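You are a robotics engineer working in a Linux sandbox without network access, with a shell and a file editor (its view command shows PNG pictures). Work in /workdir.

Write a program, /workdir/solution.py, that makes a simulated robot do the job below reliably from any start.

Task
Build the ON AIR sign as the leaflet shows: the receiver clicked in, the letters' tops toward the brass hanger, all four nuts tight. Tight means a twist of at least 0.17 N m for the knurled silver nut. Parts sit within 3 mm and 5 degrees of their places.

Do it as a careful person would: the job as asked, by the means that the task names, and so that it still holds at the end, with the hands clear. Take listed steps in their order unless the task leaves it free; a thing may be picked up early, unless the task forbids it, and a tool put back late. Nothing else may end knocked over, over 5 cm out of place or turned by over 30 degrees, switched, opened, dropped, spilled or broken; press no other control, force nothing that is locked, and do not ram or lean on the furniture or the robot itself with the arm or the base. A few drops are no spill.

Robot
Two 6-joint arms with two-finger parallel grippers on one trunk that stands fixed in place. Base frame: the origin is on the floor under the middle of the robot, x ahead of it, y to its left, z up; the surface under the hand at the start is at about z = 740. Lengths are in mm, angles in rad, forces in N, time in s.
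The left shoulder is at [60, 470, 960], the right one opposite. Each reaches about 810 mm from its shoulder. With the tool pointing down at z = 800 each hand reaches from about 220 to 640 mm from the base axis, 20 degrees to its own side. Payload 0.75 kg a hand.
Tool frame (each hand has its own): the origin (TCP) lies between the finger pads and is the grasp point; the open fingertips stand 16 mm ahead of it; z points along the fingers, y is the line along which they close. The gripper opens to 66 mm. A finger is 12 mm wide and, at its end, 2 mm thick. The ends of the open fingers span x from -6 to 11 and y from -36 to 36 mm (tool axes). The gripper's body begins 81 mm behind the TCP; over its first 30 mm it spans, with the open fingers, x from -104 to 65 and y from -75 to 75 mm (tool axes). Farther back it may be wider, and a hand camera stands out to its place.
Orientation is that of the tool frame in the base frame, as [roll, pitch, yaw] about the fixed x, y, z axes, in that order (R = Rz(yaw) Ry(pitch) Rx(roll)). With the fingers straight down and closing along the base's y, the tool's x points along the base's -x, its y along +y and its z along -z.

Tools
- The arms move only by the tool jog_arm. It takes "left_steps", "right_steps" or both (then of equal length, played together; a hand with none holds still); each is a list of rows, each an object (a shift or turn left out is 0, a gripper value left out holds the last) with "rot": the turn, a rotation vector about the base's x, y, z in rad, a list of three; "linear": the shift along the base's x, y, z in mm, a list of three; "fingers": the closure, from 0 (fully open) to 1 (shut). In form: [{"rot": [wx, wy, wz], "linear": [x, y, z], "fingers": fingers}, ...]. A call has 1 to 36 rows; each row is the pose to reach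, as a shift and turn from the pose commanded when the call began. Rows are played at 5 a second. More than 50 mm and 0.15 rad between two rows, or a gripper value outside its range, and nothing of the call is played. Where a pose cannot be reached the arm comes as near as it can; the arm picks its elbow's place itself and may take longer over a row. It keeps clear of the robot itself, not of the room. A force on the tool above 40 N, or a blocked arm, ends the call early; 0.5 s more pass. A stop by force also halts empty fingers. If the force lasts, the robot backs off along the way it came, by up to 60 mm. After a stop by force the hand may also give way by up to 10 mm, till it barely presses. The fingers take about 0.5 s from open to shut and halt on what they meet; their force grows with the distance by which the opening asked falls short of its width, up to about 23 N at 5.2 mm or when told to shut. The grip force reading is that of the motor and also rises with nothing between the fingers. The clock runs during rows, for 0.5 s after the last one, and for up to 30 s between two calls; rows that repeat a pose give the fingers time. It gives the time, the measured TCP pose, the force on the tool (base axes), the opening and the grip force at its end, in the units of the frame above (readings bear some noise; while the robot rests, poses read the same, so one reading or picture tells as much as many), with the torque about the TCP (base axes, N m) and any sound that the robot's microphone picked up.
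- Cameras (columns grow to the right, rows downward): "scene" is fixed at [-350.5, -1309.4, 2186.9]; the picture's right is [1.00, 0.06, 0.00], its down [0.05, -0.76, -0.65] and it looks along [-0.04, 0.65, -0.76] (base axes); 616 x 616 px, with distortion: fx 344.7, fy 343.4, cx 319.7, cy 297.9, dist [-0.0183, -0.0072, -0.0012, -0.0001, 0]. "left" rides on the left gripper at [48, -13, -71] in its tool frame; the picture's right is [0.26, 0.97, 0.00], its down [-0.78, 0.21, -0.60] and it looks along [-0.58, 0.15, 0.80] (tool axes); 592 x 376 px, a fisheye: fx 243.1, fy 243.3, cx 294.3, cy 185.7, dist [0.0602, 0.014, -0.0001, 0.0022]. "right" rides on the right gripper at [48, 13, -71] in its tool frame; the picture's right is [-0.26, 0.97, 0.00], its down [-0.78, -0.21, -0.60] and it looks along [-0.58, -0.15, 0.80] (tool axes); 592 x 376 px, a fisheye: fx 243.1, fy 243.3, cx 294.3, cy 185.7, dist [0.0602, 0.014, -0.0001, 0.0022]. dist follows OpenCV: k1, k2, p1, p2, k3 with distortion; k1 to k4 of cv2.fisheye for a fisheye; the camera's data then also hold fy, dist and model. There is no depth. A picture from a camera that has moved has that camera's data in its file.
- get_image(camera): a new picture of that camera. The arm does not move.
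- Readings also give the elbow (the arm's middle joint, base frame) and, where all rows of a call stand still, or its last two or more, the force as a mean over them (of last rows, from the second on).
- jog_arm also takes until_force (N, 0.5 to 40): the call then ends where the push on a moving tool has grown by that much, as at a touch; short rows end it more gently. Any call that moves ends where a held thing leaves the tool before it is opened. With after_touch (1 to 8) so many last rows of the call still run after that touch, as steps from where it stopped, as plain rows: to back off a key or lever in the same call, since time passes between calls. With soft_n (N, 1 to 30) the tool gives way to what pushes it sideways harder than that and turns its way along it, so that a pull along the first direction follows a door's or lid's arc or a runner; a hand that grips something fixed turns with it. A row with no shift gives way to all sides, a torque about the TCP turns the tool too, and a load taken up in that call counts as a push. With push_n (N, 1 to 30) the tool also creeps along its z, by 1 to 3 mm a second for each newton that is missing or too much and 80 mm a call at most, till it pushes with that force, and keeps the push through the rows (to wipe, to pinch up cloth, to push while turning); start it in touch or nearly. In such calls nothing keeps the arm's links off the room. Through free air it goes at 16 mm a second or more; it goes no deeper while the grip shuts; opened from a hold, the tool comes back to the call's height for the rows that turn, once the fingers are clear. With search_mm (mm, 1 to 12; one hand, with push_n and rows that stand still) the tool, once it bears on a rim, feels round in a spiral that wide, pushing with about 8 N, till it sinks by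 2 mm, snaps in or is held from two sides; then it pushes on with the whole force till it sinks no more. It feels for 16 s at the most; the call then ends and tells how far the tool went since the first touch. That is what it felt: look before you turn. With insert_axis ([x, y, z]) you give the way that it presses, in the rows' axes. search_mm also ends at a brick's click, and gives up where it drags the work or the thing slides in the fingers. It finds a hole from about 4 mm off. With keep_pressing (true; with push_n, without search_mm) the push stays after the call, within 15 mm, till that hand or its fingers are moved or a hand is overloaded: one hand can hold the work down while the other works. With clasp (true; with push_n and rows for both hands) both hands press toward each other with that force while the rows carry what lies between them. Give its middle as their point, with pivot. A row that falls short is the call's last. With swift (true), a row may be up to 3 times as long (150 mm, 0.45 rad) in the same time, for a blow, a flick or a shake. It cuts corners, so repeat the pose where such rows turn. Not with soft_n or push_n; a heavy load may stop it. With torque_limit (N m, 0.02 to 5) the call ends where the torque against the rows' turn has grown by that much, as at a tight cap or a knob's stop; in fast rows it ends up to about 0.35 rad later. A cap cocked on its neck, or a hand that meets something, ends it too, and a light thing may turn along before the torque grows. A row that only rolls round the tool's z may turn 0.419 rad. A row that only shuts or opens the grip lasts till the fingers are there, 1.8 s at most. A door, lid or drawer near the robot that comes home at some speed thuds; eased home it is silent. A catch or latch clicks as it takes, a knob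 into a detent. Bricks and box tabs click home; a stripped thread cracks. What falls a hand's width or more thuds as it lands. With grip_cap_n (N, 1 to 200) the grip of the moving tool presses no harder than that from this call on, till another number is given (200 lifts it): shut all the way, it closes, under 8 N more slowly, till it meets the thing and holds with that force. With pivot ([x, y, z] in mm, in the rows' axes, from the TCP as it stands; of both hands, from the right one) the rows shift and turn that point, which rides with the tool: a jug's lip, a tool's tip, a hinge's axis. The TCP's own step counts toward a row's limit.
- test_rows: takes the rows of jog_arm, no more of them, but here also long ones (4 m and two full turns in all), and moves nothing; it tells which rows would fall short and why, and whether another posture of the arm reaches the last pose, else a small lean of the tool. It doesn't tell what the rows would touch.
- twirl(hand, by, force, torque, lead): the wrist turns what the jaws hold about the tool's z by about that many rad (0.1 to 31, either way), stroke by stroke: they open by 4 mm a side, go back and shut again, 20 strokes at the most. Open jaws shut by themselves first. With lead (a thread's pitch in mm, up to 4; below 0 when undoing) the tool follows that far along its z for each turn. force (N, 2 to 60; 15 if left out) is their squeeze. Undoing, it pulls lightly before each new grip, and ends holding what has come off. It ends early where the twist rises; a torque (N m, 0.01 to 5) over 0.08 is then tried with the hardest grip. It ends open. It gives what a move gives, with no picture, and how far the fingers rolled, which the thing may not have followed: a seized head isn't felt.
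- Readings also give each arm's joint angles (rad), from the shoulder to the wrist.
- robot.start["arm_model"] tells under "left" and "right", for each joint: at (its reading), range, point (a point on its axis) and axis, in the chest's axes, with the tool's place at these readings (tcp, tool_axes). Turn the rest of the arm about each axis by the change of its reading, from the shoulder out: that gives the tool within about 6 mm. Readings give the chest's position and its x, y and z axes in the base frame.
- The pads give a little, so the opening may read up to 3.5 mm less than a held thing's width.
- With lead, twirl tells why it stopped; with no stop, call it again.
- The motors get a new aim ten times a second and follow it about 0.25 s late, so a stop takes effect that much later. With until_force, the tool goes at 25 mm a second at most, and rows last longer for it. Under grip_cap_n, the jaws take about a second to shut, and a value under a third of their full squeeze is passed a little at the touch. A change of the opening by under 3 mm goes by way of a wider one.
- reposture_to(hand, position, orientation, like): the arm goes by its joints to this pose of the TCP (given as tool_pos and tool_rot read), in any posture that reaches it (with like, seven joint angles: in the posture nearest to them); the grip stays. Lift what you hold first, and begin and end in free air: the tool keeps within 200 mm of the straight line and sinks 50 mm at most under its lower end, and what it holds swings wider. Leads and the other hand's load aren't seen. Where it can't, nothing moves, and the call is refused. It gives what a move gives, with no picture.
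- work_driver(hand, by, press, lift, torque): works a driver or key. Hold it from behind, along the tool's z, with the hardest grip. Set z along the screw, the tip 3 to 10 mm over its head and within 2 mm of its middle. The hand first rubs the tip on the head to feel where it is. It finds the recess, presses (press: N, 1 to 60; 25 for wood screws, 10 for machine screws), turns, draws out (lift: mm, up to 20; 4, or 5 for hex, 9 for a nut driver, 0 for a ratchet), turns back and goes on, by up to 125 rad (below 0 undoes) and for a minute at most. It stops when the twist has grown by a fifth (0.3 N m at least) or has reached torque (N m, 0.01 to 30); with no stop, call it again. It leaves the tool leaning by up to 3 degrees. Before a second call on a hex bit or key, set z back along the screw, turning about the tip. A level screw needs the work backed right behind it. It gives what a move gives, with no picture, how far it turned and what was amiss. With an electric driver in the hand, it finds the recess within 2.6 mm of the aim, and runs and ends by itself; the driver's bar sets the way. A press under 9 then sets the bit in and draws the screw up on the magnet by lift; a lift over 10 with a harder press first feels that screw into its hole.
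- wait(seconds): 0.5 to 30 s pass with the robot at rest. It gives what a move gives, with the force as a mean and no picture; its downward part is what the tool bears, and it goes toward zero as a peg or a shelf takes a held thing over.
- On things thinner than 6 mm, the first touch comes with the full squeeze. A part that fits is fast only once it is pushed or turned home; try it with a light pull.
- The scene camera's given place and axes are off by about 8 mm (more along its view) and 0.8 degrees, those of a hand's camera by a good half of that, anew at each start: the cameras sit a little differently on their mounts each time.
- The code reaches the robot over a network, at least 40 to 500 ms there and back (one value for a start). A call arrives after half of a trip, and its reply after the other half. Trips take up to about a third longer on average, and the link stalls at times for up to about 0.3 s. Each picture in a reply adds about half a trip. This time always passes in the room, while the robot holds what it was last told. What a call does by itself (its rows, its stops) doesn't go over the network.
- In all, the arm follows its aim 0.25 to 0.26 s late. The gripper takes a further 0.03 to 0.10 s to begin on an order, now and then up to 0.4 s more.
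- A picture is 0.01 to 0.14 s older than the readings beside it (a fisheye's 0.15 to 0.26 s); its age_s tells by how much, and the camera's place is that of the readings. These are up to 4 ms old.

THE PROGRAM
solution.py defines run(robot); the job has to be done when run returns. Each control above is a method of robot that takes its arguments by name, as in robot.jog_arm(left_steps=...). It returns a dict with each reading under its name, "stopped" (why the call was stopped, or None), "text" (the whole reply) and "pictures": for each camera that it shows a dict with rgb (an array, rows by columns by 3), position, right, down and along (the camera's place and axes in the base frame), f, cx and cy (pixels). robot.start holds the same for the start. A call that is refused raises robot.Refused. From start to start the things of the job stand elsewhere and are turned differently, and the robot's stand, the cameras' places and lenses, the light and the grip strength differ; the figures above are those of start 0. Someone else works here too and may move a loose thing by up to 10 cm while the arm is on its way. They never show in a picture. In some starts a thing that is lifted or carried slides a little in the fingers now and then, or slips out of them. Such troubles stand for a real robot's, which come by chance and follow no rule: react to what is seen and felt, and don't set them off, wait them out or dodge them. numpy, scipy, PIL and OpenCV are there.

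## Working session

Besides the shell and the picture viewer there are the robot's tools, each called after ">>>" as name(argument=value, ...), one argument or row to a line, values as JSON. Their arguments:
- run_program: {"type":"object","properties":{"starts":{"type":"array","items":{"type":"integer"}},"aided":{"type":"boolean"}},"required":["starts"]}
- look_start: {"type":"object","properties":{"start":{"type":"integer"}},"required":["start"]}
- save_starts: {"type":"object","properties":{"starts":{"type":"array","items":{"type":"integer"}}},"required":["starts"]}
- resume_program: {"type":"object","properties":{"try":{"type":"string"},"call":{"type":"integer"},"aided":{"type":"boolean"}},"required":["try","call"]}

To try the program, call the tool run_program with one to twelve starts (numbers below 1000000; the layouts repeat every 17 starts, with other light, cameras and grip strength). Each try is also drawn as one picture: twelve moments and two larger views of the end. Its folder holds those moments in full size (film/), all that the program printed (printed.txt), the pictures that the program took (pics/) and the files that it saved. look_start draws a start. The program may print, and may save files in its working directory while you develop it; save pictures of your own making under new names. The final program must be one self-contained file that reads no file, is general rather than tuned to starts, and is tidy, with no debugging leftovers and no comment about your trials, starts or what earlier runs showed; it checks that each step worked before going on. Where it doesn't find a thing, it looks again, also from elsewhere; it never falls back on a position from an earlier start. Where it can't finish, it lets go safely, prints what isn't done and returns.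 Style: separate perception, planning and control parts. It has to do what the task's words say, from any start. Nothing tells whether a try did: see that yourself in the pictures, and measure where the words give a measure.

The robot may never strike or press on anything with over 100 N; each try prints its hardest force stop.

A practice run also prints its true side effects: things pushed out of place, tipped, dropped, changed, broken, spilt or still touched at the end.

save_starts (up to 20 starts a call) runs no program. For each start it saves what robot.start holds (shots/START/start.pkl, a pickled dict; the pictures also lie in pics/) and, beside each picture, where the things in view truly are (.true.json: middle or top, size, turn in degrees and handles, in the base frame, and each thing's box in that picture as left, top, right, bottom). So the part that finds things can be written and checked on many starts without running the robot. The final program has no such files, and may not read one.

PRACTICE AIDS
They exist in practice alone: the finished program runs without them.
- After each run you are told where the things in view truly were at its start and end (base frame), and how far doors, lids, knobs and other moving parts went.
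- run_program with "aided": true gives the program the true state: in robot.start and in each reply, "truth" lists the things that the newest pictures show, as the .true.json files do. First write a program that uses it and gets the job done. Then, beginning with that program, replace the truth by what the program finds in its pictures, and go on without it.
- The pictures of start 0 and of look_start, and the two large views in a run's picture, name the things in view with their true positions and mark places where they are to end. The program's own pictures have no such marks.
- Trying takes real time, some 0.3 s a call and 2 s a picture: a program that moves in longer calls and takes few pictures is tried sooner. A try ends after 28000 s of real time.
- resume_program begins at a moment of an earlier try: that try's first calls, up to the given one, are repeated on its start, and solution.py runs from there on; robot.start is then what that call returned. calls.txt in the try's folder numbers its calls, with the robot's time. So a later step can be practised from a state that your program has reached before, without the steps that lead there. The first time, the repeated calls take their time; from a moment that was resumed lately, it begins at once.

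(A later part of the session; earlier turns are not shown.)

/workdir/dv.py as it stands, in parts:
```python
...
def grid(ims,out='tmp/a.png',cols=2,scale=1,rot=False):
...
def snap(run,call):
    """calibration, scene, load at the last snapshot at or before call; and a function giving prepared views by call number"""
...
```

```bash
cd /workdir && awk '$1>=404 && $1<=453' runs/013_start127/trace.txt | cut -c1-230; awk '$1>=778 && $1<=790' runs/013_start127/trace.txt | cut -c1-200;  grep -E "SETBACK|parts" runs/013_start127/trace.txt | tail -12 | cut -c1-200
```

```text
404 held short 43 0.84 [ 1.38 -0.04  3.89] [-1.04 -0.23  1.04] [-0. -0.  0.]
404 FIT short 2 left 447.78
405 moved left [286.9   84.82 846.89] by 814.50 miss [ 0.85 -0.3  -0.62] [0.1  0.07 0.2 ]
406 held short 43 0.98 [ 1.87 -0.23  3.02] [0.42 0.31 0.87] [-0.  0.  0.]
406 board left 198 0.92 [1.21 0.3  0.38] [-0.14 -0.2  -0.08]
407 moved left [286.82  83.95 831.21] by 15.19 miss [-0.36 -1.05  0.28] [ 0.17 -0.31  0.13]
408 held short 43 0.98 [ 1.96 -0.24  2.9 ] [0.08 0.03 0.12] [-0.  0. -0.]
408 board left 173 0.95 [-0.58 -0.52 -0.35] [-0.26 -0.08 -0.03]
409 nudge [-1.56  8.82 -5.17  0.    0.    0.  ] [ -0.82  17.49 -22.23   4.39   5.86  -2.9 ] [ 1.04 -3.95  0.35]
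410 nudge [ -2.47 -13.49  25.41   0.   -17.08   0.  ] [  0.04  -5.62  15.05  -1.19 -15.     2.48] [ 0.4  -2.42 -0.9 ]
411 nudge [-2.04 -6.79  8.64  0.    0.    0.  ] [-0.92 -5.45  5.43  1.94  1.11 -1.96] [-0.31 -1.1   0.19]
412 held short 43 0.98 [ 1.87 -0.23  3.01] [-0.08 -0.04 -0.11] [-0.  0. -0.]
412 board left 170 0.97 [-0.13 -0.24 -0.47] [-0.31 -0.08  0.02]
413 nudge [-1.45  0.   -3.69  0.    0.    0.  ] [ -0.94   2.46 -11.23   7.6    5.53  -6.99] [-0.56 -2.25  1.76]
414 nudge [-3.71  0.    3.59  0.    0.    0.  ] [-4.67 -0.14  3.23  3.77  1.26 -0.77] [-0.09 -0.26  1.03]
415 held short 43 0.98 [ 1.95 -0.23  2.89] [0.07 0.03 0.12] [-0.  0.  0.]
415 board left 171 0.96 [ 0.06 -0.5  -0.12] [-0.32 -0.12 -0.02]
416 nudge [ 0.    5.74 -5.71  0.    0.    0.  ] [-1.13  7.54 -7.56  3.19 -2.29 -2.15] [ 0.62 -0.73 -0.34]
417 nudge [0.   0.   3.53 0.   0.   0.  ] [ 0.41  1.15 -2.49  1.84 -1.17 -1.5 ] [ 0.71 -1.88 -0.23]
418 nudge [  4.16  -4.37   6.73 -12.03   0.     0.  ] [ -0.47  -4.47   9.83 -11.51  -3.06  -1.56] [ 1.42  1.39 -0.69]
419 held short 43 0.95 [ 1.89 -0.2   2.99] [-0.05 -0.05 -0.1 ] [-0.  0. -0.]
419 board left 170 0.96 [ 0.13 -0.38 -0.06] [-0.27 -0.1   0.03]
420 nudge [ 4.29  0.   -5.7   0.    0.    0.  ] [ -1.07   3.74 -14.57   3.28  -0.27  -4.23] [ 3.11 -1.8   1.34]
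421 nudge [3.85 0.   9.07 0.   0.   0.  ] [ 1.94  0.43  6.02  1.27  8.55 -2.02] [ 0.    1.24 -0.39]
422 nudge [ 1.47  0.   -3.13  0.    0.    0.  ] [ 2.72 -0.64 -2.18  4.17 -4.51  0.66] [-0.72 -1.4   0.44]
422 aim short 3 h 3.4 [-0.7   1.33 -0.01] yaw -0.49
424 held short 43 0.98 [ 1.83 -0.15  2.99] [-0.05 -0.07 -0.  ] [-0.  0. -0.]
424 board left 168 0.98 [-0.18 -0.41 -0.21] [-0.28 -0.07 -0.04]
424 depths [-1.35] aside [-1.19  0.78] F [-3.8, 7.6, 5.9]
425 jog left {'push_n': 9, 'search_mm': 3, 'insert_axis': [0, 0, -1]} [287.24  85.02 816.37] [1.7, -2.8, 0.9] 17.50 the left tool went since the first touch: [1.1, 2.6, -11.0] | stopped in row 3 (left hand): it sank and bears agai
426 held short 44 0.95 [-1.41 -0.13  1.1 ] [-3.12 -0.86  1.88] [  3.95 -16.68   0.29]
426 board left 168 0.92 [ 0.1  -0.17 -0.47] [-0.27 -0.1   0.01]
426 depths [7.02] aside [-4.37 -1.43] F [1.7, -2.8, 0.9]
427 moved left [289.76  84.59 797.14] by 96.37 miss [ 1.68 -0.68  5.9 ] [-0.06  0.1   0.46]
428 held short 41 0.73 [-0.38 -0.39 -0.17] [1.25 0.59 0.92] [-0.  0. -0.]
428 board left 138 0.85 [ 0.72 -0.65  0.8 ] [-0.22 -0.36  0.03]
428 depths [19.56] aside [ 0.75 -1.46] F [-5.9, 8.7, 6.3]
429 moved left [288.14  84.32 796.22] by 7.73 miss [ 3.32 -0.73  6.68] [-0.27  0.    0.08]
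430 held short 40 0.68 [-0.14 -0.48 -0.53] [0.3  0.17 0.28] [-0.  0.  0.]
430 board left 138 0.84 [ 0.69 -0.51  0.66] [-0.24 -0.34  0.02]
430 depths [19.36] aside [ 1.06 -1.23] F [-5.6, 10.3, 13.2]
431 moved left [287.59  84.16 795.95] by 7.98 miss [ 3.79 -0.59  6.82] [-0.4  -0.09 -0.03]
432 held short 40 0.72 [-0.1 -0.5 -0.6] [0.06 0.03 0.05] [-0.  0.  0.]
432 board left 138 0.84 [ 0.46 -0.2   0.64] [-0.25 -0.33  0.04]
432 depths [19.3] aside [ 1.15 -1.26] F [-5.3, 11.7, 19.8]
432 SETBACK the short black spacer stuck on its way down t 738.10
433 moved left [290.35  85.01 850.  ] by 46.54 miss [  1.15  -2.72 -13.05] [ 0.09 -0.38  0.04]
434 moved left [425.31 167.38 778.4 ] by 846.52 miss [-3.46 -1.39 -7.09] [0.03 0.06 0.2 ]
435 held short 42 0.95 [-0.67 -0.29  0.32] [-0.74 -0.41 -0.71] [ 0.  0. -0.]
436 moved left [424.59 167.82 757.11] by 14.75 miss [ 0.42 -2.79  2.09] [ 0.17 -0.58  0.06]
437 put [ 1.09 -3.54  5.19] 0.52
437 SETBACK the short black spacer met something as it was put down t 752.10
438 moved left [425.68 164.28 839.3 ] by 80.00 miss [ 0.83 -0.15 -4.64] [-0.12 -0.12 -0.13]
439 moved left [424.59 167.82 779.11] by 55.75 miss [-2.76  1.91 -3.86] [ 0.07  0.56 -0.1 ]
440 held short 43 1.00 [-1.13 -0.19  0.92] [-0.57 -0.25 -0.44] [-0.  0. -0.]
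441 moved left [424.08 168.19 757.55] by 18.13 miss [ 2.53 -0.89  1.87] [-0.06 -0.56  0.29]
442 put [ 3.22 -1.23  4.69] 0.56
444 moved left [423.54 162.76 799.1 ] by 40.00 miss [ 2.16  3.23 -1.98] [-0.16  0.27 -0.54]
445 part short 60 1.00 [-0.28  0.14  0.74]
446 moved left [280. 400. 930.] by 313.02 miss [ 2.89  3.89 -0.41] [-0.49 -0.08 -0.46]
447 moved right [329.07 -23.8  915.  ] by 412.40 miss [-1.28 -2.13 -2.35] [-0.16  0.13  0.2 ]
448 board right 211 0.94 [1.73 0.38 0.17] [ 0.07 -0.28  0.04]
448 STEP short [0, 1, 2] t 775.10
448 TAKE short left [428.13 165.54] lean 0.00 cost 0.00
449 moved right [ 280. -400.  930.] by 406.14 miss [ 0.1   0.   -0.73] [-0.26 -0.31  0.06]
450 moved left [429.9  163.78 829.85] by 307.40 miss [ 2.3   2.4  -0.49] [-0.07  0.17 -0.49]
451 part short 60 1.00 [0.39 0.42 0.66]
452 moved left [429.34 163.91 783.85] by 45.73 miss [2.33 0.71 0.09] [ 0.06 -0.18 -0.19]
453 part short 60 0.00 [ 4.83 -4.29  0.  ]
453 SETBACK the short black spacer was no longer in its place t 785.90
778 seated nut 3 56 0.36 [-0.35 -0.15 -0.19]
778 STEP nut [0, 1, 2] t 1391.40
778 TAKE nut left [417.31 374.43] lean 0.00 cost 0.00
779 moved left [417.5  374.38 829.35] by 173.48 miss [-2.13  0.65 -1.  ] [-0.29  0.45 -0.05]
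780 part nut 36 1.00 [-0.09 -1.1  -0.05]
781 moved left [417.41 373.27 783.35] by 45.21 miss [-0.11  0.13 -0.41] [-0.08  0.16  0.24]
782 part nut 36 0.39 [0.11 0.15 0.32]
782 SETBACK the knurled nut was no longer in its place t 1397.50
784 moved left [416.71 373.73 850.  ] by 67.08 miss [ 1.28 -0.22 -0.82] [-0.16 -0.28  0.01]
785 moved right [329.72 -25.99 915.  ] by 164.44 miss [-0.9   0.29 -1.15] [ 0.22  0.21 -0.45]
786 board right 322 0.84 [0.65 0.85 0.75] [ 0.12 -0.67 -0.09]
787 moved left [405.09 395.19 915.  ] by 255.44 miss [-0.28 -1.9  -0.4 ] [0.11 0.02 0.21]
789 moved left [395.72 360.56 915.  ] by 513.00 miss [1.63 1.19 0.59] [ 0.02 -0.37 -0.16]
790 parts nut(416,373)0.9 nut(363,171)0.2 nut(296,-145)1.1
790 STEP nut [0, 1, 2] t 1413.80
790 TAKE nut left [363.22 171.79] lean 0.00 cost 0.00
1016 SETBACK the right arm stopped in row 21 (right hand): the held thing left the tool t 1841.20
1057 SETBACK the knurled nut was no longer in its place t 1897.40
1065 parts nut(416,373)0.9
1069 SETBACK the knurled nut was no longer in its place t 1924.70
1077 parts nut(416,373)0.9
1081 parts nut(416,373)0.9
1122 parts nut(416,372)0.6
1122 SETBACK no knurled nut was found t 2021.70
1165 parts nut(416,372)0.5
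1165 SETBACK no knurled nut was found t 2103.70
1208 parts nut(416,372)0.5
1208 SETBACK no knurled nut was found t 2186.20
```

```bash
cd /workdir && cat src/c_edges.py
```

```text
# =====================================================================================
# Perception: pictures and outlines
# =====================================================================================

class Lens:
    """The fisheye of a hand camera."""

    def __init__(self, picture):
        self.focal = np.array([picture["f"], picture["fy"]], float)
        self.centre = np.array([picture["cx"], picture["cy"]], float)
        self.k = np.array(picture["dist"], float)
        self.size = picture["rgb"].shape[:2]

    def project(self, points):
        off = np.hypot(points[..., 0], points[..., 1]) + 1e-9
        angle = np.arctan2(off, points[..., 2])
        a2, k = angle * angle, self.k
        scale = angle * (1 + a2 * (k[0] + a2 * (k[1] + a2 * (k[2] + a2 * k[3])))) / off
        return points[..., :2] * scale[..., None] * self.focal + self.centre

    def blind(self, mount, gap):
        """The pixels that show no scene: the picture's rim and the fingers."""
        fingers = np.zeros(self.size, np.uint8)
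        share = np.linspace(0, 1, 7)[:, None, None, None]
        for side, hull in itertools.product((-1, 1), FINGER_HULLS):
            corners = np.array(hull, float)
            corners[:, 1] = side * (corners[:, 1] + gap / 2)
            corners = carry(inverse(mount), corners)
            lines = np.round(self.project(corners[:, None] * share + corners[None] * (1 - share))).astype(np.int32)
            for k, j, i in itertools.combinations(range(len(hull)), 3):
                cv2.fillPoly(fingers, [np.vstack([lines[:, i, j], lines[:, k, i], lines[:, j, k]])], 1)
        return np.maximum(self.rim(), cv2.dilate(fingers, cv2.getStructuringElement(cv2.MORPH_ELLIPSE, (7, 7))))

    def rim(self):
        rows, columns = np.indices(self.size)
        rim = (np.hypot(columns - self.centre[0], rows - self.centre[1]) > 293).astype(np.uint8)
        rim[:4] = rim[-4:] = rim[:, :4] = rim[:, -4:] = 1
        return rim


def sample(image, pixels):
    grid = pixels.reshape(-1, pixels.shape[-2], 2).astype(np.float32)
    values = cv2.remap(image, grid[..., 0], grid[..., 1], cv2.INTER_LINEAR, borderMode=cv2.BORDER_REPLICATE)
    return values.reshape(pixels.shape[:-1] + image.shape[2:])


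@dataclass(eq=False)
class View:
    """A hand camera's picture, with the arm's state when it was taken."""
    hand: str
    q: np.ndarray
    gap: float
    lens: Lens
    image: np.ndarray
    blind: np.ndarray = None
    wood: np.ndarray = None
    learnt: bool = False

    def shows(self, pixels):
        return sample(self.blind, pixels) == 0


# An outline has one row for each point on an edge: its place, the edge's direction, the
# direction out of the thing, and the way the colour changes going out (0: any way).
ANY, BRIGHTER, DARKER = np.zeros(3), np.full(3, 1 / 3), np.full(3, -1 / 3)
TO_WOOD, FROM_RED, FROM_SILVER = np.array([[0.5, 0.35, 0.15], [-0.55, 0.45, 0.3], [0.25, -0.25, -0.9]])


def edge_rows(points, along, outward, colour):
    return np.hstack([np.broadcast_to(part, points.shape) for part in (points, along, outward, colour)])


def edge_line(a, b, outward, colour, count):
    a, b = np.array(a, float), np.array(b, float)
    return edge_rows(a + (np.arange(count)[:, None] + 0.5) / count * (b - a), (b - a) / norm(b - a), outward, colour)


def edge_rectangle(half, z, colour, pitch, corner, centre=(0, 0), hollow=False):
    sides = []
    for axis, sign in itertools.product((0, 1), (-1, 1)):
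        out, run = sign * np.eye(3)[axis], (half[1 - axis] - corner) * np.eye(3)[1 - axis]
        middle = np.r_[centre, z] + out * half[axis]
        sides.append(edge_line(middle - run, middle + run, -out if hollow else out, colour, int(2 * norm(run) / pitch)))
    return np.vstack(sides)


def edge_circle(centre, radius, colour, count, hollow=False):
    angle = np.arange(count) * 2 * np.pi / count
    out = np.c_[np.cos(angle), np.sin(angle), 0 * angle]
    return edge_rows(centre + radius * out, np.cross(UP, out), -out if hollow else out, colour)


def edge_flanks(centre, radius, low, high, eye, colour, count):
    """The two sides of an upright cylinder."""
    towards = eye[:2] - centre
    far = max(norm(towards), 1e-6)
    if far < 4 * radius:
        return np.zeros((0, 12))
    towards, cosine = towards / far, radius / far
    across = np.sqrt(1 - cosine**2) * np.array([-towards[1], towards[0]])
    outs = [cosine * towards + sign * across for sign in (-1, 1)]
    return np.vstack([edge_line(np.r_[centre + radius * out, low], np.r_[centre + radius * out, high],
                                np.r_[out, 0], colour, count) for out in outs])


def lifted(edges, height):
    return edges + height * np.eye(12)[2]


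def facing(edges, eye):
    sight = eye - edges[:, :3]
    return (sight * edges[:, 6:9]).sum(1) / norm(sight, axis=1)


def silhouette(top, depth, eye, least=0.03):
    """Of a slab: its top edges on the far side, its bottom edges on the near side."""
    face = facing(top, eye)
    bottom = top[face > least].copy()
    bottom[:, 2] -= depth
    bottom[:, 8] = -1
    return np.vstack([top[face <= 0.03], bottom])


SPINE, SPINE_ALONG = letter_spine(2.5)
SPINE_TREE = cKDTree(letter_spine(1.0)[0])


def on_letter(xy, margin):
    return np.isfinite(SPINE_TREE.query(xy, distance_upper_bound=LETTER_RADIUS + margin)[0])


def crossing(eye, points, z):
    """Where the lines of sight to these points cross a level."""
    return (eye + (points - eye) * ((z - eye[2]) / (points[:, 2] - eye[2]))[:, None])[:, :2]


def hides(kind, a, eye, points):
    """Which of the points below it a thing with the pose `a` hides from the eye."""
    points, eye = carry(inverse(a), points), carry(inverse(a), eye)
    low, high = (LETTER_FOOT, LETTER_AXIS) if kind == "plate" else (-HEIGHT[kind], 0)
    at = np.array([crossing(eye, points, z) for z in np.linspace(low, high, 3)])
    if kind == "plate":
        within = on_letter(at, 1.5)
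    elif kind == "frame":
        within = np.all(np.abs(at) < np.add(PANEL, 2), axis=2) & np.any(np.abs(at) > np.subtract(WINDOW, 2), axis=2)
    elif kind == "receiver":
        within = np.all(np.abs(at) < np.add(RECEIVER, 1), axis=2)
    else:
        within = norm(at, axis=2) < RADIUS[kind] + 1
    return within.any(0) & (points[:, 2] < low - 0.5)


def finger_outline(eye, gap):
    edges = []
    for side in (-1, 1):
        def at(x, out, z):
            return np.array([x, side * (gap / 2 + out), z])
        inner_face_seen = gap / 2 - side * eye[1]
        if inner_face_seen > 8:
            edges.append(edge_line(at(-2.54, 0.45, 11.1), at(-25.19, 6.86, -50), [-1, -0.3 * side, 0], BRIGHTER, 30))
        if inner_face_seen > 12:
            edges.append(edge_line(at(0.4, 0.04, FINGERTIP), at(6.5, 0.04, FINGERTIP), UP, BRIGHTER, 8))
        edges.append(edge_line(at(9.69, 3.96, 11.4), at(16.12, 18.41, -21), [0.3, side, 0.3], BRIGHTER, 24))
    return np.vstack(edges)


def stud_outline(eye, stud, low=0.0):
    tip = edge_circle(np.r_[stud, STUD_HEIGHT], 2.2, ANY, 12)
    flanks = edge_flanks(stud, STUD_RADIUS, low + 4, STUD_HEIGHT - 3, eye, ANY, max(0, int((48 - low) / 4)))
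    return np.vstack([tip[facing(tip, eye) < -0.2], flanks])


def foot_outline(eye, centre, kind):
    """The sides and the near bottom edge of a dark spacer."""
    foot = edge_circle(centre, RADIUS[kind], BRIGHTER, 24)
    flanks = edge_flanks(centre[:2], RADIUS[kind], centre[2] + 1, centre[2] + HEIGHT[kind] - 3, eye, BRIGHTER, 4)
    return np.vstack([foot[facing(foot, eye) > 0.05], flanks])


def board_outline(eye, receiver_in=False):
    edges = [silhouette(edge_rectangle(PANEL, 0, TO_WOOD, 5, 9), 11.5, eye),
             silhouette(edge_rectangle(SOCKET_OUTER, SOCKET_HEIGHT, DARKER, 3, 2, SOCKET_AT), SOCKET_HEIGHT, eye)]
    if receiver_in:
        edges[1] = edges[1][facing(edges[1], eye) > -0.1]
        top = edge_rectangle(RECEIVER, SEAT["receiver"], DARKER, 3, 2, SOCKET_AT)
        edges.append(top[facing(top, eye) < -0.35])
    else:
        inner = edge_rectangle(SOCKET_INNER, SOCKET_HEIGHT, DARKER, 3, 4, SOCKET_AT, hollow=True)
        edges.append(silhouette(inner, SOCKET_HEIGHT, eye))
    return np.vstack(edges)


FRAME_RIM, FRAME_WINDOW = edge_rectangle(PANEL, 0, ANY, 5, 9), edge_rectangle((71.8, 46.7), 0, ANY, 5, 3, hollow=True)


def fitted_frame_outline(eye):
    """Over the dark board, it is the window's upper edge that stands out."""
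    return np.vstack([silhouette(FRAME_RIM, SHEET, eye, 0.3), np.c_[FRAME_WINDOW[:, :9], np.tile(DARKER, (len(FRAME_WINDOW), 1))]])


def frame_outline(eye):
    holes = [edge_circle(np.r_[stud, 0], BORE["frame"], DARKER, 12, hollow=True) for stud in STUDS]
    return np.vstack([silhouette(rim, SHEET, eye, 0.3) for rim in (FRAME_RIM, FRAME_WINDOW)] + holes)


def plate_outline(eye):
    """The letters, which are walls with a rounded top and foot, where they don't overlap in the picture."""
    edges = []
    for sign in (-1, 1):
        out = sign * np.c_[SPINE_ALONG[:, 1], -SPINE_ALONG[:, 0]]
        aside = ((eye[:2] - SPINE) * out).sum(1)
        axis = np.where(aside > LETTER_RADIUS, LETTER_FOOT, LETTER_AXIS)
        angle = np.arctan2(eye[2] - axis, aside) - np.arccos(np.minimum(1, LETTER_RADIUS / np.hypot(aside, eye[2] - axis)))
        outward = np.c_[out * np.cos(angle)[:, None], np.sin(angle)]
        edges.append(edge_rows(np.c_[SPINE, axis] + LETTER_RADIUS * outward, np.c_[SPINE_ALONG, 0 * angle], outward, FROM_RED))
    edges = np.vstack(edges)
    beside = edges[:, :3] + 1.2 * edges[:, 6:9]
    return edges[~np.any([on_letter(crossing(eye, beside, z), 0) for z in np.linspace(LETTER_FOOT, LETTER_AXIS, 3)], axis=0)]


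def receiver_outline(eye):
    return edge_rectangle(RECEIVER, 0, FROM_SILVER, 2, 2)


def round_outline(eye, kind):
    radius, origin = FACE_RADIUS[kind], np.zeros(3)
    rim = edge_circle(origin, radius, TO_WOOD if kind == "short" else FROM_SILVER, 36)
    if kind == "short":
        edges = [silhouette(rim, HEIGHT[kind], eye), edge_flanks(origin[:2], radius, -12, -2, eye, TO_WOOD, 5)]
    else:
        edges = [rim]
    if kind != "nut":
        edges.append(edge_circle(origin, BORE[kind], DARKER, 14, hollow=True))
    return np.vstack(edges)


def held_round_outline(eye, kind):
    """Between the fingers a part's faces mirror all sorts of things, so any change of colour counts."""
    top, origin = edge_circle(np.zeros(3), FACE_RADIUS[kind], ANY, 36), np.zeros(2)
    foot = edge_circle(-HEIGHT[kind] * UP, (FACE_RADIUS[kind] + RADIUS[kind]) / 2, ANY, 24)
    edges = [top, foot[facing(foot, eye) > 0.1], edge_flanks(origin, RADIUS[kind], 2 - HEIGHT[kind], -3, eye, ANY, 6)]
    if kind != "nut":
        edges.append(edge_circle(np.zeros(3), BORE[kind], ANY, 14, hollow=True))
    return np.vstack(edges)


OUTLINES = {"board": board_outline, "frame": frame_outline, "plate": plate_outline, "receiver": receiver_outline,
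            **{kind: functools.partial(round_outline, kind=kind) for kind in ROUND}}


# =====================================================================================
# Perception: fitting outlines to pictures
# =====================================================================================

@dataclass
class Fit:
    """A thing's pose, how firmly the picture fixes it, and how much of its outline agrees."""
    pose: np.ndarray
    firmness: np.ndarray
    agreeing: int
    shown: int

    @property
    def share(self):
        return self.agreeing / max(self.shown, 1)


def projected(view, seen, edges):
    """Pixels, outward normals and tangents of the edges of a thing with the pose `seen` in the camera."""
    points = carry(seen, edges[:, :3])
    pixels = view.lens.project(points)
    along = view.lens.project(points + 0.1 * edges[:, 3:6] @ seen[:3, :3].T) - pixels
    along /= norm(along, axis=1, keepdims=True) + 1e-12
    out = view.lens.project(points + 0.1 * edges[:, 6:9] @ seen[:3, :3].T) - pixels
    normal = np.c_[along[:, 1], -along[:, 0]]
    return pixels, normal * np.where((normal * out).sum(1) < 0, -1, 1)[:, None], along


def contrast(change, colour):
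    return np.where(np.any(colour != 0, axis=-1), (change * colour).sum(-1), norm(change, axis=-1) / 1.732)


def find_edges(view, seen, edges, reach):
    """Looks across each edge for the nearest strong change of colour."""
    pixels, normal, along = projected(view, seen, edges)
    shown = view.shows(pixels)
    if not shown.any():
        return None
    edges, pixels, normal, along = edges[shown], pixels[shown], normal[shown], along[shown]
    offsets = np.arange(-reach - 1, reach + 1.01, 0.5)
    strip = pixels[:, None] + offsets[:, None] * normal[:, None]
    colours = sum(sample(view.image, strip + k * along[:, None]) for k in (-1, 0, 1)) / 3
    score, offsets = contrast(colours[:, 2:] - colours[:, :-2], edges[:, None, 9:]), offsets[1:-1]
    peak = (score[:, 1:-1] >= score[:, :-2]) & (score[:, 1:-1] > score[:, 2:]) & view.shows(strip[:, 2:-2])
    merit = peak * np.sqrt(np.maximum(score[:, 1:-1], 0)) * np.exp(-0.5 * (offsets[1:-1] / reach) ** 2)
    best, rows = merit.argmax(1) + 1, np.arange(len(edges))
    before, top, after = score[rows, best - 1], score[rows, best], score[rows, best + 1]
    offset = offsets[best] + 0.25 * (before - after) / np.minimum(before - 2 * top + after, -1e-6)
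    weight = np.where((merit.max(1) > 0) & (top > 2.5), np.minimum(top / 12, 1), 0)
    return edges[:, :3], pixels + np.clip(offset, -reach, reach)[:, None] * normal, normal, weight


def fit_outline(shots, guess, doubt, reaches, play=0.8):
    """Fits one pose to the shots, each (view, camera pose, outline).

    `doubt` is the guess's covariance. Edges are sought within each of `reaches` in turn, and agree within `play` (pixels).
    """
    thing, prior = guess, np.linalg.inv(doubt)
    firmness, agreeing, shown = np.zeros((6, 6)), 0, 0
    for reach in reaches:
        found = [(view, inverse(camera), find_edges(view, inverse(camera) @ thing,
                                                    outline(carry(inverse(thing), camera[:3, 3])), reach))
                 for view, camera, outline in shots]
        for turn in range(4):
            tolerance = max(play / 2, reach / (3 + 1.5 * turn))
            firmness, pull, agreeing, shown = np.zeros((6, 6)), np.zeros(6), 0, 0
            for view, to_camera, edges in found:
                if edges is None:
                    continue
                points, targets, normal, weight = edges
                pixels = view.lens.project(carry(to_camera @ thing, points + 0.01 * np.eye(4, 3, -1)[:, None]))
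                miss = ((targets - pixels[0]) * normal).sum(1)
                slope = 100 * ((pixels[1:] - pixels[0]) * normal).sum(2).T
                slope = np.c_[slope, np.cross(points, slope)]
                trust = weight / (1 + (miss / tolerance) ** 2) ** 2 / tolerance**2
                firmness += slope.T @ (trust[:, None] * slope)
                pull += slope.T @ (trust * miss)
                agreeing += int(((weight > 0) & (np.abs(miss) < play)).sum())
                shown += len(miss)
            thing = stepped(thing, np.linalg.solve(firmness + prior, pull + prior @ step_between(thing, guess)))
    return Fit(thing, firmness, agreeing, shown)


def slide_outline(view, camera, outline, guess, span, turns=(0.0,)):
    """Slides and turns an outline in its own plane to where the picture's edges suit it best."""
    scale = norm(camera[:3, 3] - guess[:3, 3]) / view.lens.focal[0]
    pitch = max(1.2 * scale, span / 14)
    blur = max(1.0, 0.7 * pitch / scale)
    image = cv2.GaussianBlur(view.image, (0, 0), 0.6 * blur)
    ticks = np.arange(-np.ceil(span / pitch), np.ceil(span / pitch) + 1) * pitch
    shifts = np.array([(x, y, 0) for x in ticks for y in ticks if np.hypot(x, y) <= span + pitch])
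    best = (-np.inf, guess)
    for turn in turns:
        thing = guess @ pose(axes=rot_z(turn))
        seen = inverse(camera) @ thing
        edges = outline(inverse(seen)[:3, 3])
        edges = edges[::len(edges) // 130 + 1]
        normal = projected(view, seen, edges)[1]
        pixels = view.lens.project(carry(seen, edges[:, :3] + shifts[:, None]))
        change = sample(image, pixels + blur * normal) - sample(image, pixels - blur * normal)
        shown = view.shows(pixels)
        score = (np.tanh(contrast(change, edges[:, 9:]) / 30) * shown).sum(1) / (shown.sum(1) + 0.2 * len(edges))
        best = max(best, (score.max(), thing @ pose(shifts[score.argmax()])), key=lambda entry: entry[0])
    return best[1]


def fit_mount(views, nominal):
    """Where a camera sits on its gripper, from the outlines of the fingers in its pictures."""
    shots = [(View(v.hand, v.q, v.gap, v.lens, np.minimum(v.image, 110), v.lens.rim()), np.eye(4),
              functools.partial(finger_outline, gap=v.gap)) for v in views]
    about_camera = adjoint(nominal)
    doubt = about_camera @ spread(3, 3, 0.006, 0.006) @ about_camera.T
    starts = [np.zeros(3)] + [sign * 3 * np.eye(3)[axis] for axis in (0, 1) for sign in (-1, 1)]
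    fits = [fit_outline(shots[:3], inverse(pose(start) @ nominal), doubt, (24, 14, 8, 4, 2)) for start in starts]
    rough = max(fits, key=lambda fit: fit.agreeing)
    fit = fit_outline(shots, rough.pose, doubt, (4, 2, 2))
    return inverse(fit.pose), fit.share
```

```bash
cd /workdir && cat src/e_find.py
```

```text
# =====================================================================================
# Perception: finding things on the table
# =====================================================================================

BENCH, GRID = ((160.0, -640.0), (800.0, 640.0)), 2.0


class TopView:
    """A picture redrawn as seen from straight above, for things at one height."""

    def __init__(self, view, camera, z, pitch, area=BENCH):
        xs, ys = (np.arange(area[0][i], area[1][i], pitch) for i in (0, 1))
        self.points = np.stack(np.broadcast_arrays(xs[None], ys[:, None], z), -1)
        pixels = view.lens.project(carry(inverse(camera), self.points))
        sight = camera[:3, 3] - self.points
        far = norm(sight, axis=2)
        self.colour = sample(view.image, pixels)
        self.detail = view.shows(pixels) * sight[..., 2] / far * view.lens.focal[0] / far


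def table_colour(view, camera):
    top = TopView(view, camera, TABLE, 8.0, ((220, -520), (680, 520)))
    colours = top.colour[top.detail > 0.3 * top.detail.max()] + 4
    red, green, blue = colours.T
    wood = colours[(red > 1.03 * green) & (red < 1.4 * green) & (red > 1.22 * blue) & (red < 2.1 * blue) & (red > 70)]
    return np.median(wood, axis=0) if len(wood) > 20 else np.array([200.0, 165.0, 120.0])


def tints(colour, wood):
    """Against the table's colour: lightness, greyness (0 for wood, 1 for grey, below 0 for gold), redness."""
    red, green, blue = np.moveaxis((colour + 4) / wood, -1, 0)
    return (red + green) / 2, np.log(blue / red) / np.log(wood[0] / wood[2]), np.log(red / green) / 0.6


LOOKS_LIKE = {
    "board": lambda light, grey, red: np.clip(2 * grey - 0.4, 0, 1) * np.clip(4.5 - 4 * light, 0, 1),
    "frame": lambda light, grey, red: np.maximum(np.clip(-3 * grey - 0.6, 0, 1) * (red < 0.3), np.clip(8 * light - 9, 0, 1)),
    "plate": lambda light, grey, red: np.clip(2 * red - 0.6, 0, 1) * (light > 0.3),
    "receiver": lambda light, grey, red: np.clip(2 * grey - 0.4, 0, 1) * np.clip(4 * light - 3, 0, 1),
    "rest": lambda light, grey, red: np.clip(10 * red - 0.5, 0, 1) * (red < 0.5),
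    "table": lambda light, grey, red: (np.abs(grey) < 0.4) * (np.abs(red) < 0.25) * (light > 0.45) * 1.0,
}


def mosaic(views, calibration, kind, z, pitch, area=BENCH):
    """How much each spot looks like this kind of thing (NaN where unseen), and the spots' places."""
    total, weight = 0.0, 0.0
    for view in views:
        top = TopView(view, calibration.camera(view), z, pitch, area)
        total = total + top.detail**3 * LOOKS_LIKE[kind](*tints(top.colour, view.wood))
        weight = weight + top.detail**3
    return np.where(weight > 0.005, total / (weight + 1e-12), np.nan).astype(np.float32), top.points


def stencil(kind, yaw, pitch):
    """Weights that are positive on the thing and negative on what should lie bare around it."""
    reach = {"plate": 95, "receiver": 38, "rest": 122}.get(kind, 145)
    ticks = np.arange(-(reach // pitch), reach // pitch + 1) * pitch
    local = np.stack(np.meshgrid(ticks, ticks), -1) @ rot_z(yaw)[:2, :2]

    def within(half, margin=0, centre=(0, 0)):
        return np.all(np.abs(local - centre) < np.add(half, margin), axis=-1)

    if kind == "plate":
        on, around = on_letter(local, 1.5), within((70, 62))
    elif kind == "receiver":
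        on, around = within(RECEIVER), within(RECEIVER, 8)
    elif kind == "rest":
        on, around = (np.any([within(half, margin, at) for half, at in REST_BARS], axis=0) for margin in (0, 14))
    else:
        on, around = within(PANEL) & ~(within(WINDOW) & (kind == "frame")), within(PANEL, 14)
    around = around & ~on
    return (on / on.sum() - around / around.sum()).astype(np.float32)


def spot_flat_things(views, calibration, kind, z, count, area=BENCH, near=None):
    """The likeliest poses of a board, frame, plate, rest or receiver, best first."""
    pitch = {"plate": 2.5, "receiver": 2.5}.get(kind, 4.0)
    likeness, points = mosaic(views, calibration, kind, z, pitch, area)
    likeness = np.nan_to_num(likeness, nan=0.25)
    yaws = np.arange(0, 2 * np.pi if kind == "plate" else np.pi, np.pi / (18 if kind == "receiver" else 36))
    scores = np.array([cv2.filter2D(likeness, -1, stencil(kind, yaw, pitch), borderType=cv2.BORDER_CONSTANT)
                       for yaw in yaws])
    best, poses = scores.max(0), []
    if near is not None:
        best *= np.exp(-(norm(points[..., :2] - near, axis=2) / 330) ** 2)
    for _ in range(count):
        at = np.unravel_index(best.argmax(), best.shape)
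        if best[at] < (0.1 if kind == "rest" else 0.15):
            break
        poses.append(level_pose(points[at], z, yaws[scores[:, at[0], at[1]].argmax()]))
        best[norm(points - points[at], axis=2) < (30 if kind == "receiver" else 60)] = 0
    return poses


def prospect(view, camera, outline, thing):
    """How well a view shows a thing: the share of its outline in sight, and that weighed by nearness."""
    seen = inverse(camera) @ thing
    eye = inverse(seen)[:3, 3]
    share = view.shows(view.lens.project(carry(seen, outline(eye)[:, :3]))).mean()
    return share, share * eye[2] / norm(eye) ** 2


def fit_board_anew(view, camera, guess):
    """The board from a rough guess, which may be a half turn out."""
    fits = []
    for flip in (0, np.pi):
        start = slide_outline(view, camera, board_outline, guess @ pose(axes=rot_z(flip)), 45, np.linspace(-0.12, 0.12, 7))
        fits.append(fit_outline([(view, camera, board_outline)], start, spread(20, 20, 0.08, 0.1), (10, 7, 4, 2, 2)))
    return max(fits, key=lambda fit: fit.agreeing)


def calibrate_on_board(views, calibration):
    """Finds the board in these views and learns the arms' errors from it. Gives the views used, by hand."""
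    used = {hand: 0 for hand in HANDS}
    for guess in spot_flat_things(views, calibration, "board", TABLE + HEIGHT["board"], 3):
        ranked = [(prospect(view, calibration.camera(view), board_outline, guess), view) for view in views]
        ranked = [view for (share, _), view in sorted(ranked, key=lambda entry: -entry[0][1]) if share > 0.45]
        for view in ranked[:3] + ranked:
            camera = calibration.camera(view)
            if view.learnt or norm(camera[:3, 3] - guess[:3, 3]) > 480:
                continue
            if sum(used.values()) == 0:
                fit = fit_board_anew(view, camera, guess)
            else:
                start = slide_outline(view, camera, board_outline, calibration.board(), 20 if used[view.hand] else 45,
                                      np.linspace(-0.08, 0.08, 5))
                doubt = 4 * calibration.board_doubt(view) + spread(3, 1, 0.005, 0.02)
                fit = fit_outline([(view, camera, board_outline)], start, doubt, (8, 5, 3, 2, 2))
            trace("calib", view.hand, fit.shown, fit.share, step_between(calibration.board(), fit.pose))
            if fit.share > 0.68 and fit.agreeing > 70:
                if sum(used.values()) == 0:
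                    calibration.set_board(fit.pose, 50, 0.3)
                calibration.learn(view, fit)
                view.learnt = True
                used[view.hand] += 1
        if sum(used.values()):
            break
    return used


@dataclass(eq=False)
class Thing:
    kind: str
    pose: np.ndarray
    weight: float = 1.0

    @property
    def xy(self):
        return self.pose[:2, 3]


def round_scores(view, camera, kind, z, area):
    """How well each spot shows the top of such a part: contrast all round its rim, and a hole or none."""
    pitch, radius = 1.5, FACE_RADIUS[kind]
    top = TopView(view, camera, z, pitch, area)

    def logged(colour, channel):
        return cv2.GaussianBlur(np.log(colour[..., channel] + 12), (0, 0), 0.7)

    def ring(image, distance):
        turns = np.arange(12) * np.pi / 6
        return np.array([cv2.warpAffine(image, np.array([[1, 0, x], [0, 1, y]]), image.shape[::-1],
                                        borderMode=cv2.BORDER_REPLICATE)
                         for x, y in distance / pitch * np.c_[np.cos(turns), np.sin(turns)]])

    shade = logged(top.colour, 0 if kind == "short" else 2)
    inside = ring(shade, radius - 2.8)
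    hole = inside.mean(0) - shade
    if kind == "short":
        foot = logged(TopView(view, camera, z - HEIGHT[kind], pitch, area).colour, 0)
        rim = np.maximum(ring(shade, radius + 3), ring(foot, radius + 3)) - inside
        middle = 3 * hole + 0.1
    else:
        rim = inside - ring(shade, radius + 3)
        middle = hole if kind == "long" else 0.6 - 4 * np.abs(hole)
    seen = cv2.erode(top.detail.astype(np.float32), np.ones((int(1.6 * radius / pitch),) * 2, np.uint8)) > 0.4
    return np.minimum(np.sort(rim, axis=0)[1:6].mean(0), middle) * seen, top


def spot_round_parts(view, camera, area, kinds=ROUND, floor=TABLE):
    found = []
    for kind in kinds:
        z = floor + HEIGHT[kind]
        score, top = round_scores(view, camera, kind, z, area)
        peaks = (score > 0.11) & (score == cv2.dilate(score, np.ones((11, 11), np.uint8)))
        for at in zip(*np.nonzero(peaks)):
            fit = fit_outline([(view, camera, OUTLINES[kind])], pose(top.points[at]), spread(3, 1.5, 0.01, 0.01), (3, 2))
            if fit.share > 0.6:
                found.append(Thing(kind, pose([*fit.pose[:2, 3], z]), min(score[at], 0.5) * fit.share * top.detail[at] ** 2))
    return found


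def spot_receivers(view, calibration, area):
    camera, z, found = calibration.camera(view), TABLE + HEIGHT["receiver"], []
    for guess in spot_flat_things([view], calibration, "receiver", z, 3, area):
        start = slide_outline(view, camera, receiver_outline, guess, 6, np.linspace(-0.2, 0.2, 5))
        fit = fit_outline([(view, camera, receiver_outline)], start, spread(4, 1.5, 0.01, 0.15), (4, 2, 2))
        if fit.share > 0.7 and fit.shown > 45:
            nearness = view.lens.focal[0] * (camera[2, 3] - z) / norm(camera[:3, 3] - fit.pose[:3, 3]) ** 2
            found.append(Thing("receiver", level_pose(fit.pose[:2, 3], z, yaw_of(fit.pose)), 0.5 * fit.share * nearness**2))
    return found


def around(xy, reach):
    return np.subtract(xy, reach), np.add(xy, reach)


def spot_small_parts(views, calibration):
    """All small parts that these views show standing on the table, the surest first."""
    sightings = []
    for view in views:
        camera = calibration.camera(view)
        low, high = around(camera[:2, 3] + 60 * camera[:2, 2], 270)
        area = np.maximum(low, (STAND_FRONT, -600)), np.minimum(high, (760, 600))
        sightings += spot_round_parts(view, camera, area) + spot_receivers(view, calibration, area)
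    groups = []
    for sighting in sorted(sightings, key=lambda thing: -thing.weight):
        same = [g for g in groups if g[0].kind == sighting.kind and norm(g[0].xy - sighting.xy) < 12]
        if same:
            same[0].append(sighting)
        else:
            groups.append([sighting])
    parts = []
    for group in sorted(groups, key=lambda g: -sum(thing.weight for thing in g)):
        weights = [thing.weight for thing in group]
        xy = np.average([thing.xy for thing in group], axis=0, weights=weights)
        if all(norm(xy - part.xy) > 17 for part in parts):
            parts.append(Thing(group[0].kind, level_pose(xy, group[0].pose[2, 3], yaw_of(group[0].pose)), sum(weights)))
    return parts


def spot_panel(views, calibration, kind, area=BENCH):
    """The frame or the plate, wherever it lies, or None."""
    outline = OUTLINES[kind]
    for guess in spot_flat_things(views, calibration, kind, TABLE + (19 if kind == "frame" else 26), 3, area):
        guess = raised(guess, -LETTER_AXIS) if kind == "plate" else guess
        ranked = sorted(views, key=lambda view: -prospect(view, calibration.camera(view), outline, guess)[1])
        for view in ranked[:3]:
            fit = refit_panel(view, calibration.camera(view), kind, guess, 15)
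            if fit is not None:
                return Thing(kind, fit.pose)
    return None


def refit_panel(view, camera, kind, guess, span):
    start = slide_outline(view, camera, OUTLINES[kind], guess, span, np.linspace(-0.1, 0.1, 5))
    fit = fit_outline([(view, camera, OUTLINES[kind])], start, spread(6, 8, 0.1, 0.08), (6, 4, 3, 2, 2))
    trace("panel", kind, fit.shown, fit.share, fit.pose[:3, 3], lean_of(fit.pose))
    return fit if fit.share > 0.6 and fit.agreeing > 70 else None


def spot_rest(views, calibration, panel):
    """The rest under or beside a panel, or None."""
    poses = spot_flat_things(views, calibration, "rest", TABLE + REST_HEIGHT, 1, around(panel.xy, 300), panel.xy)
    return poses[0] if poses else None


def looks_bare(view, camera, points):
    """The share of these points at which the view shows the table; 0 unless most of them are in sight."""
    pixels = view.lens.project(carry(inverse(camera), points))
    shown = view.shows(pixels)
    if shown.mean() < 0.7:
        return 0.0
    return float(LOOKS_LIKE["table"](*tints(sample(view.image, pixels), view.wood))[shown].mean())
```

```bash
cd /workdir && cat > t44.py <<'E'
from dv import *
run=sys.argv[1]; ims=[]
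for c in map(int,sys.argv[2:]):
    C,S,L,view=snap(run,c); v=view(c); ims.append(v.image)
grid(ims,cols=2,scale=1.2,rot=True)
E
python t44.py 013_start127 426 428 451 453 780 782
```

```text
(no output)
```

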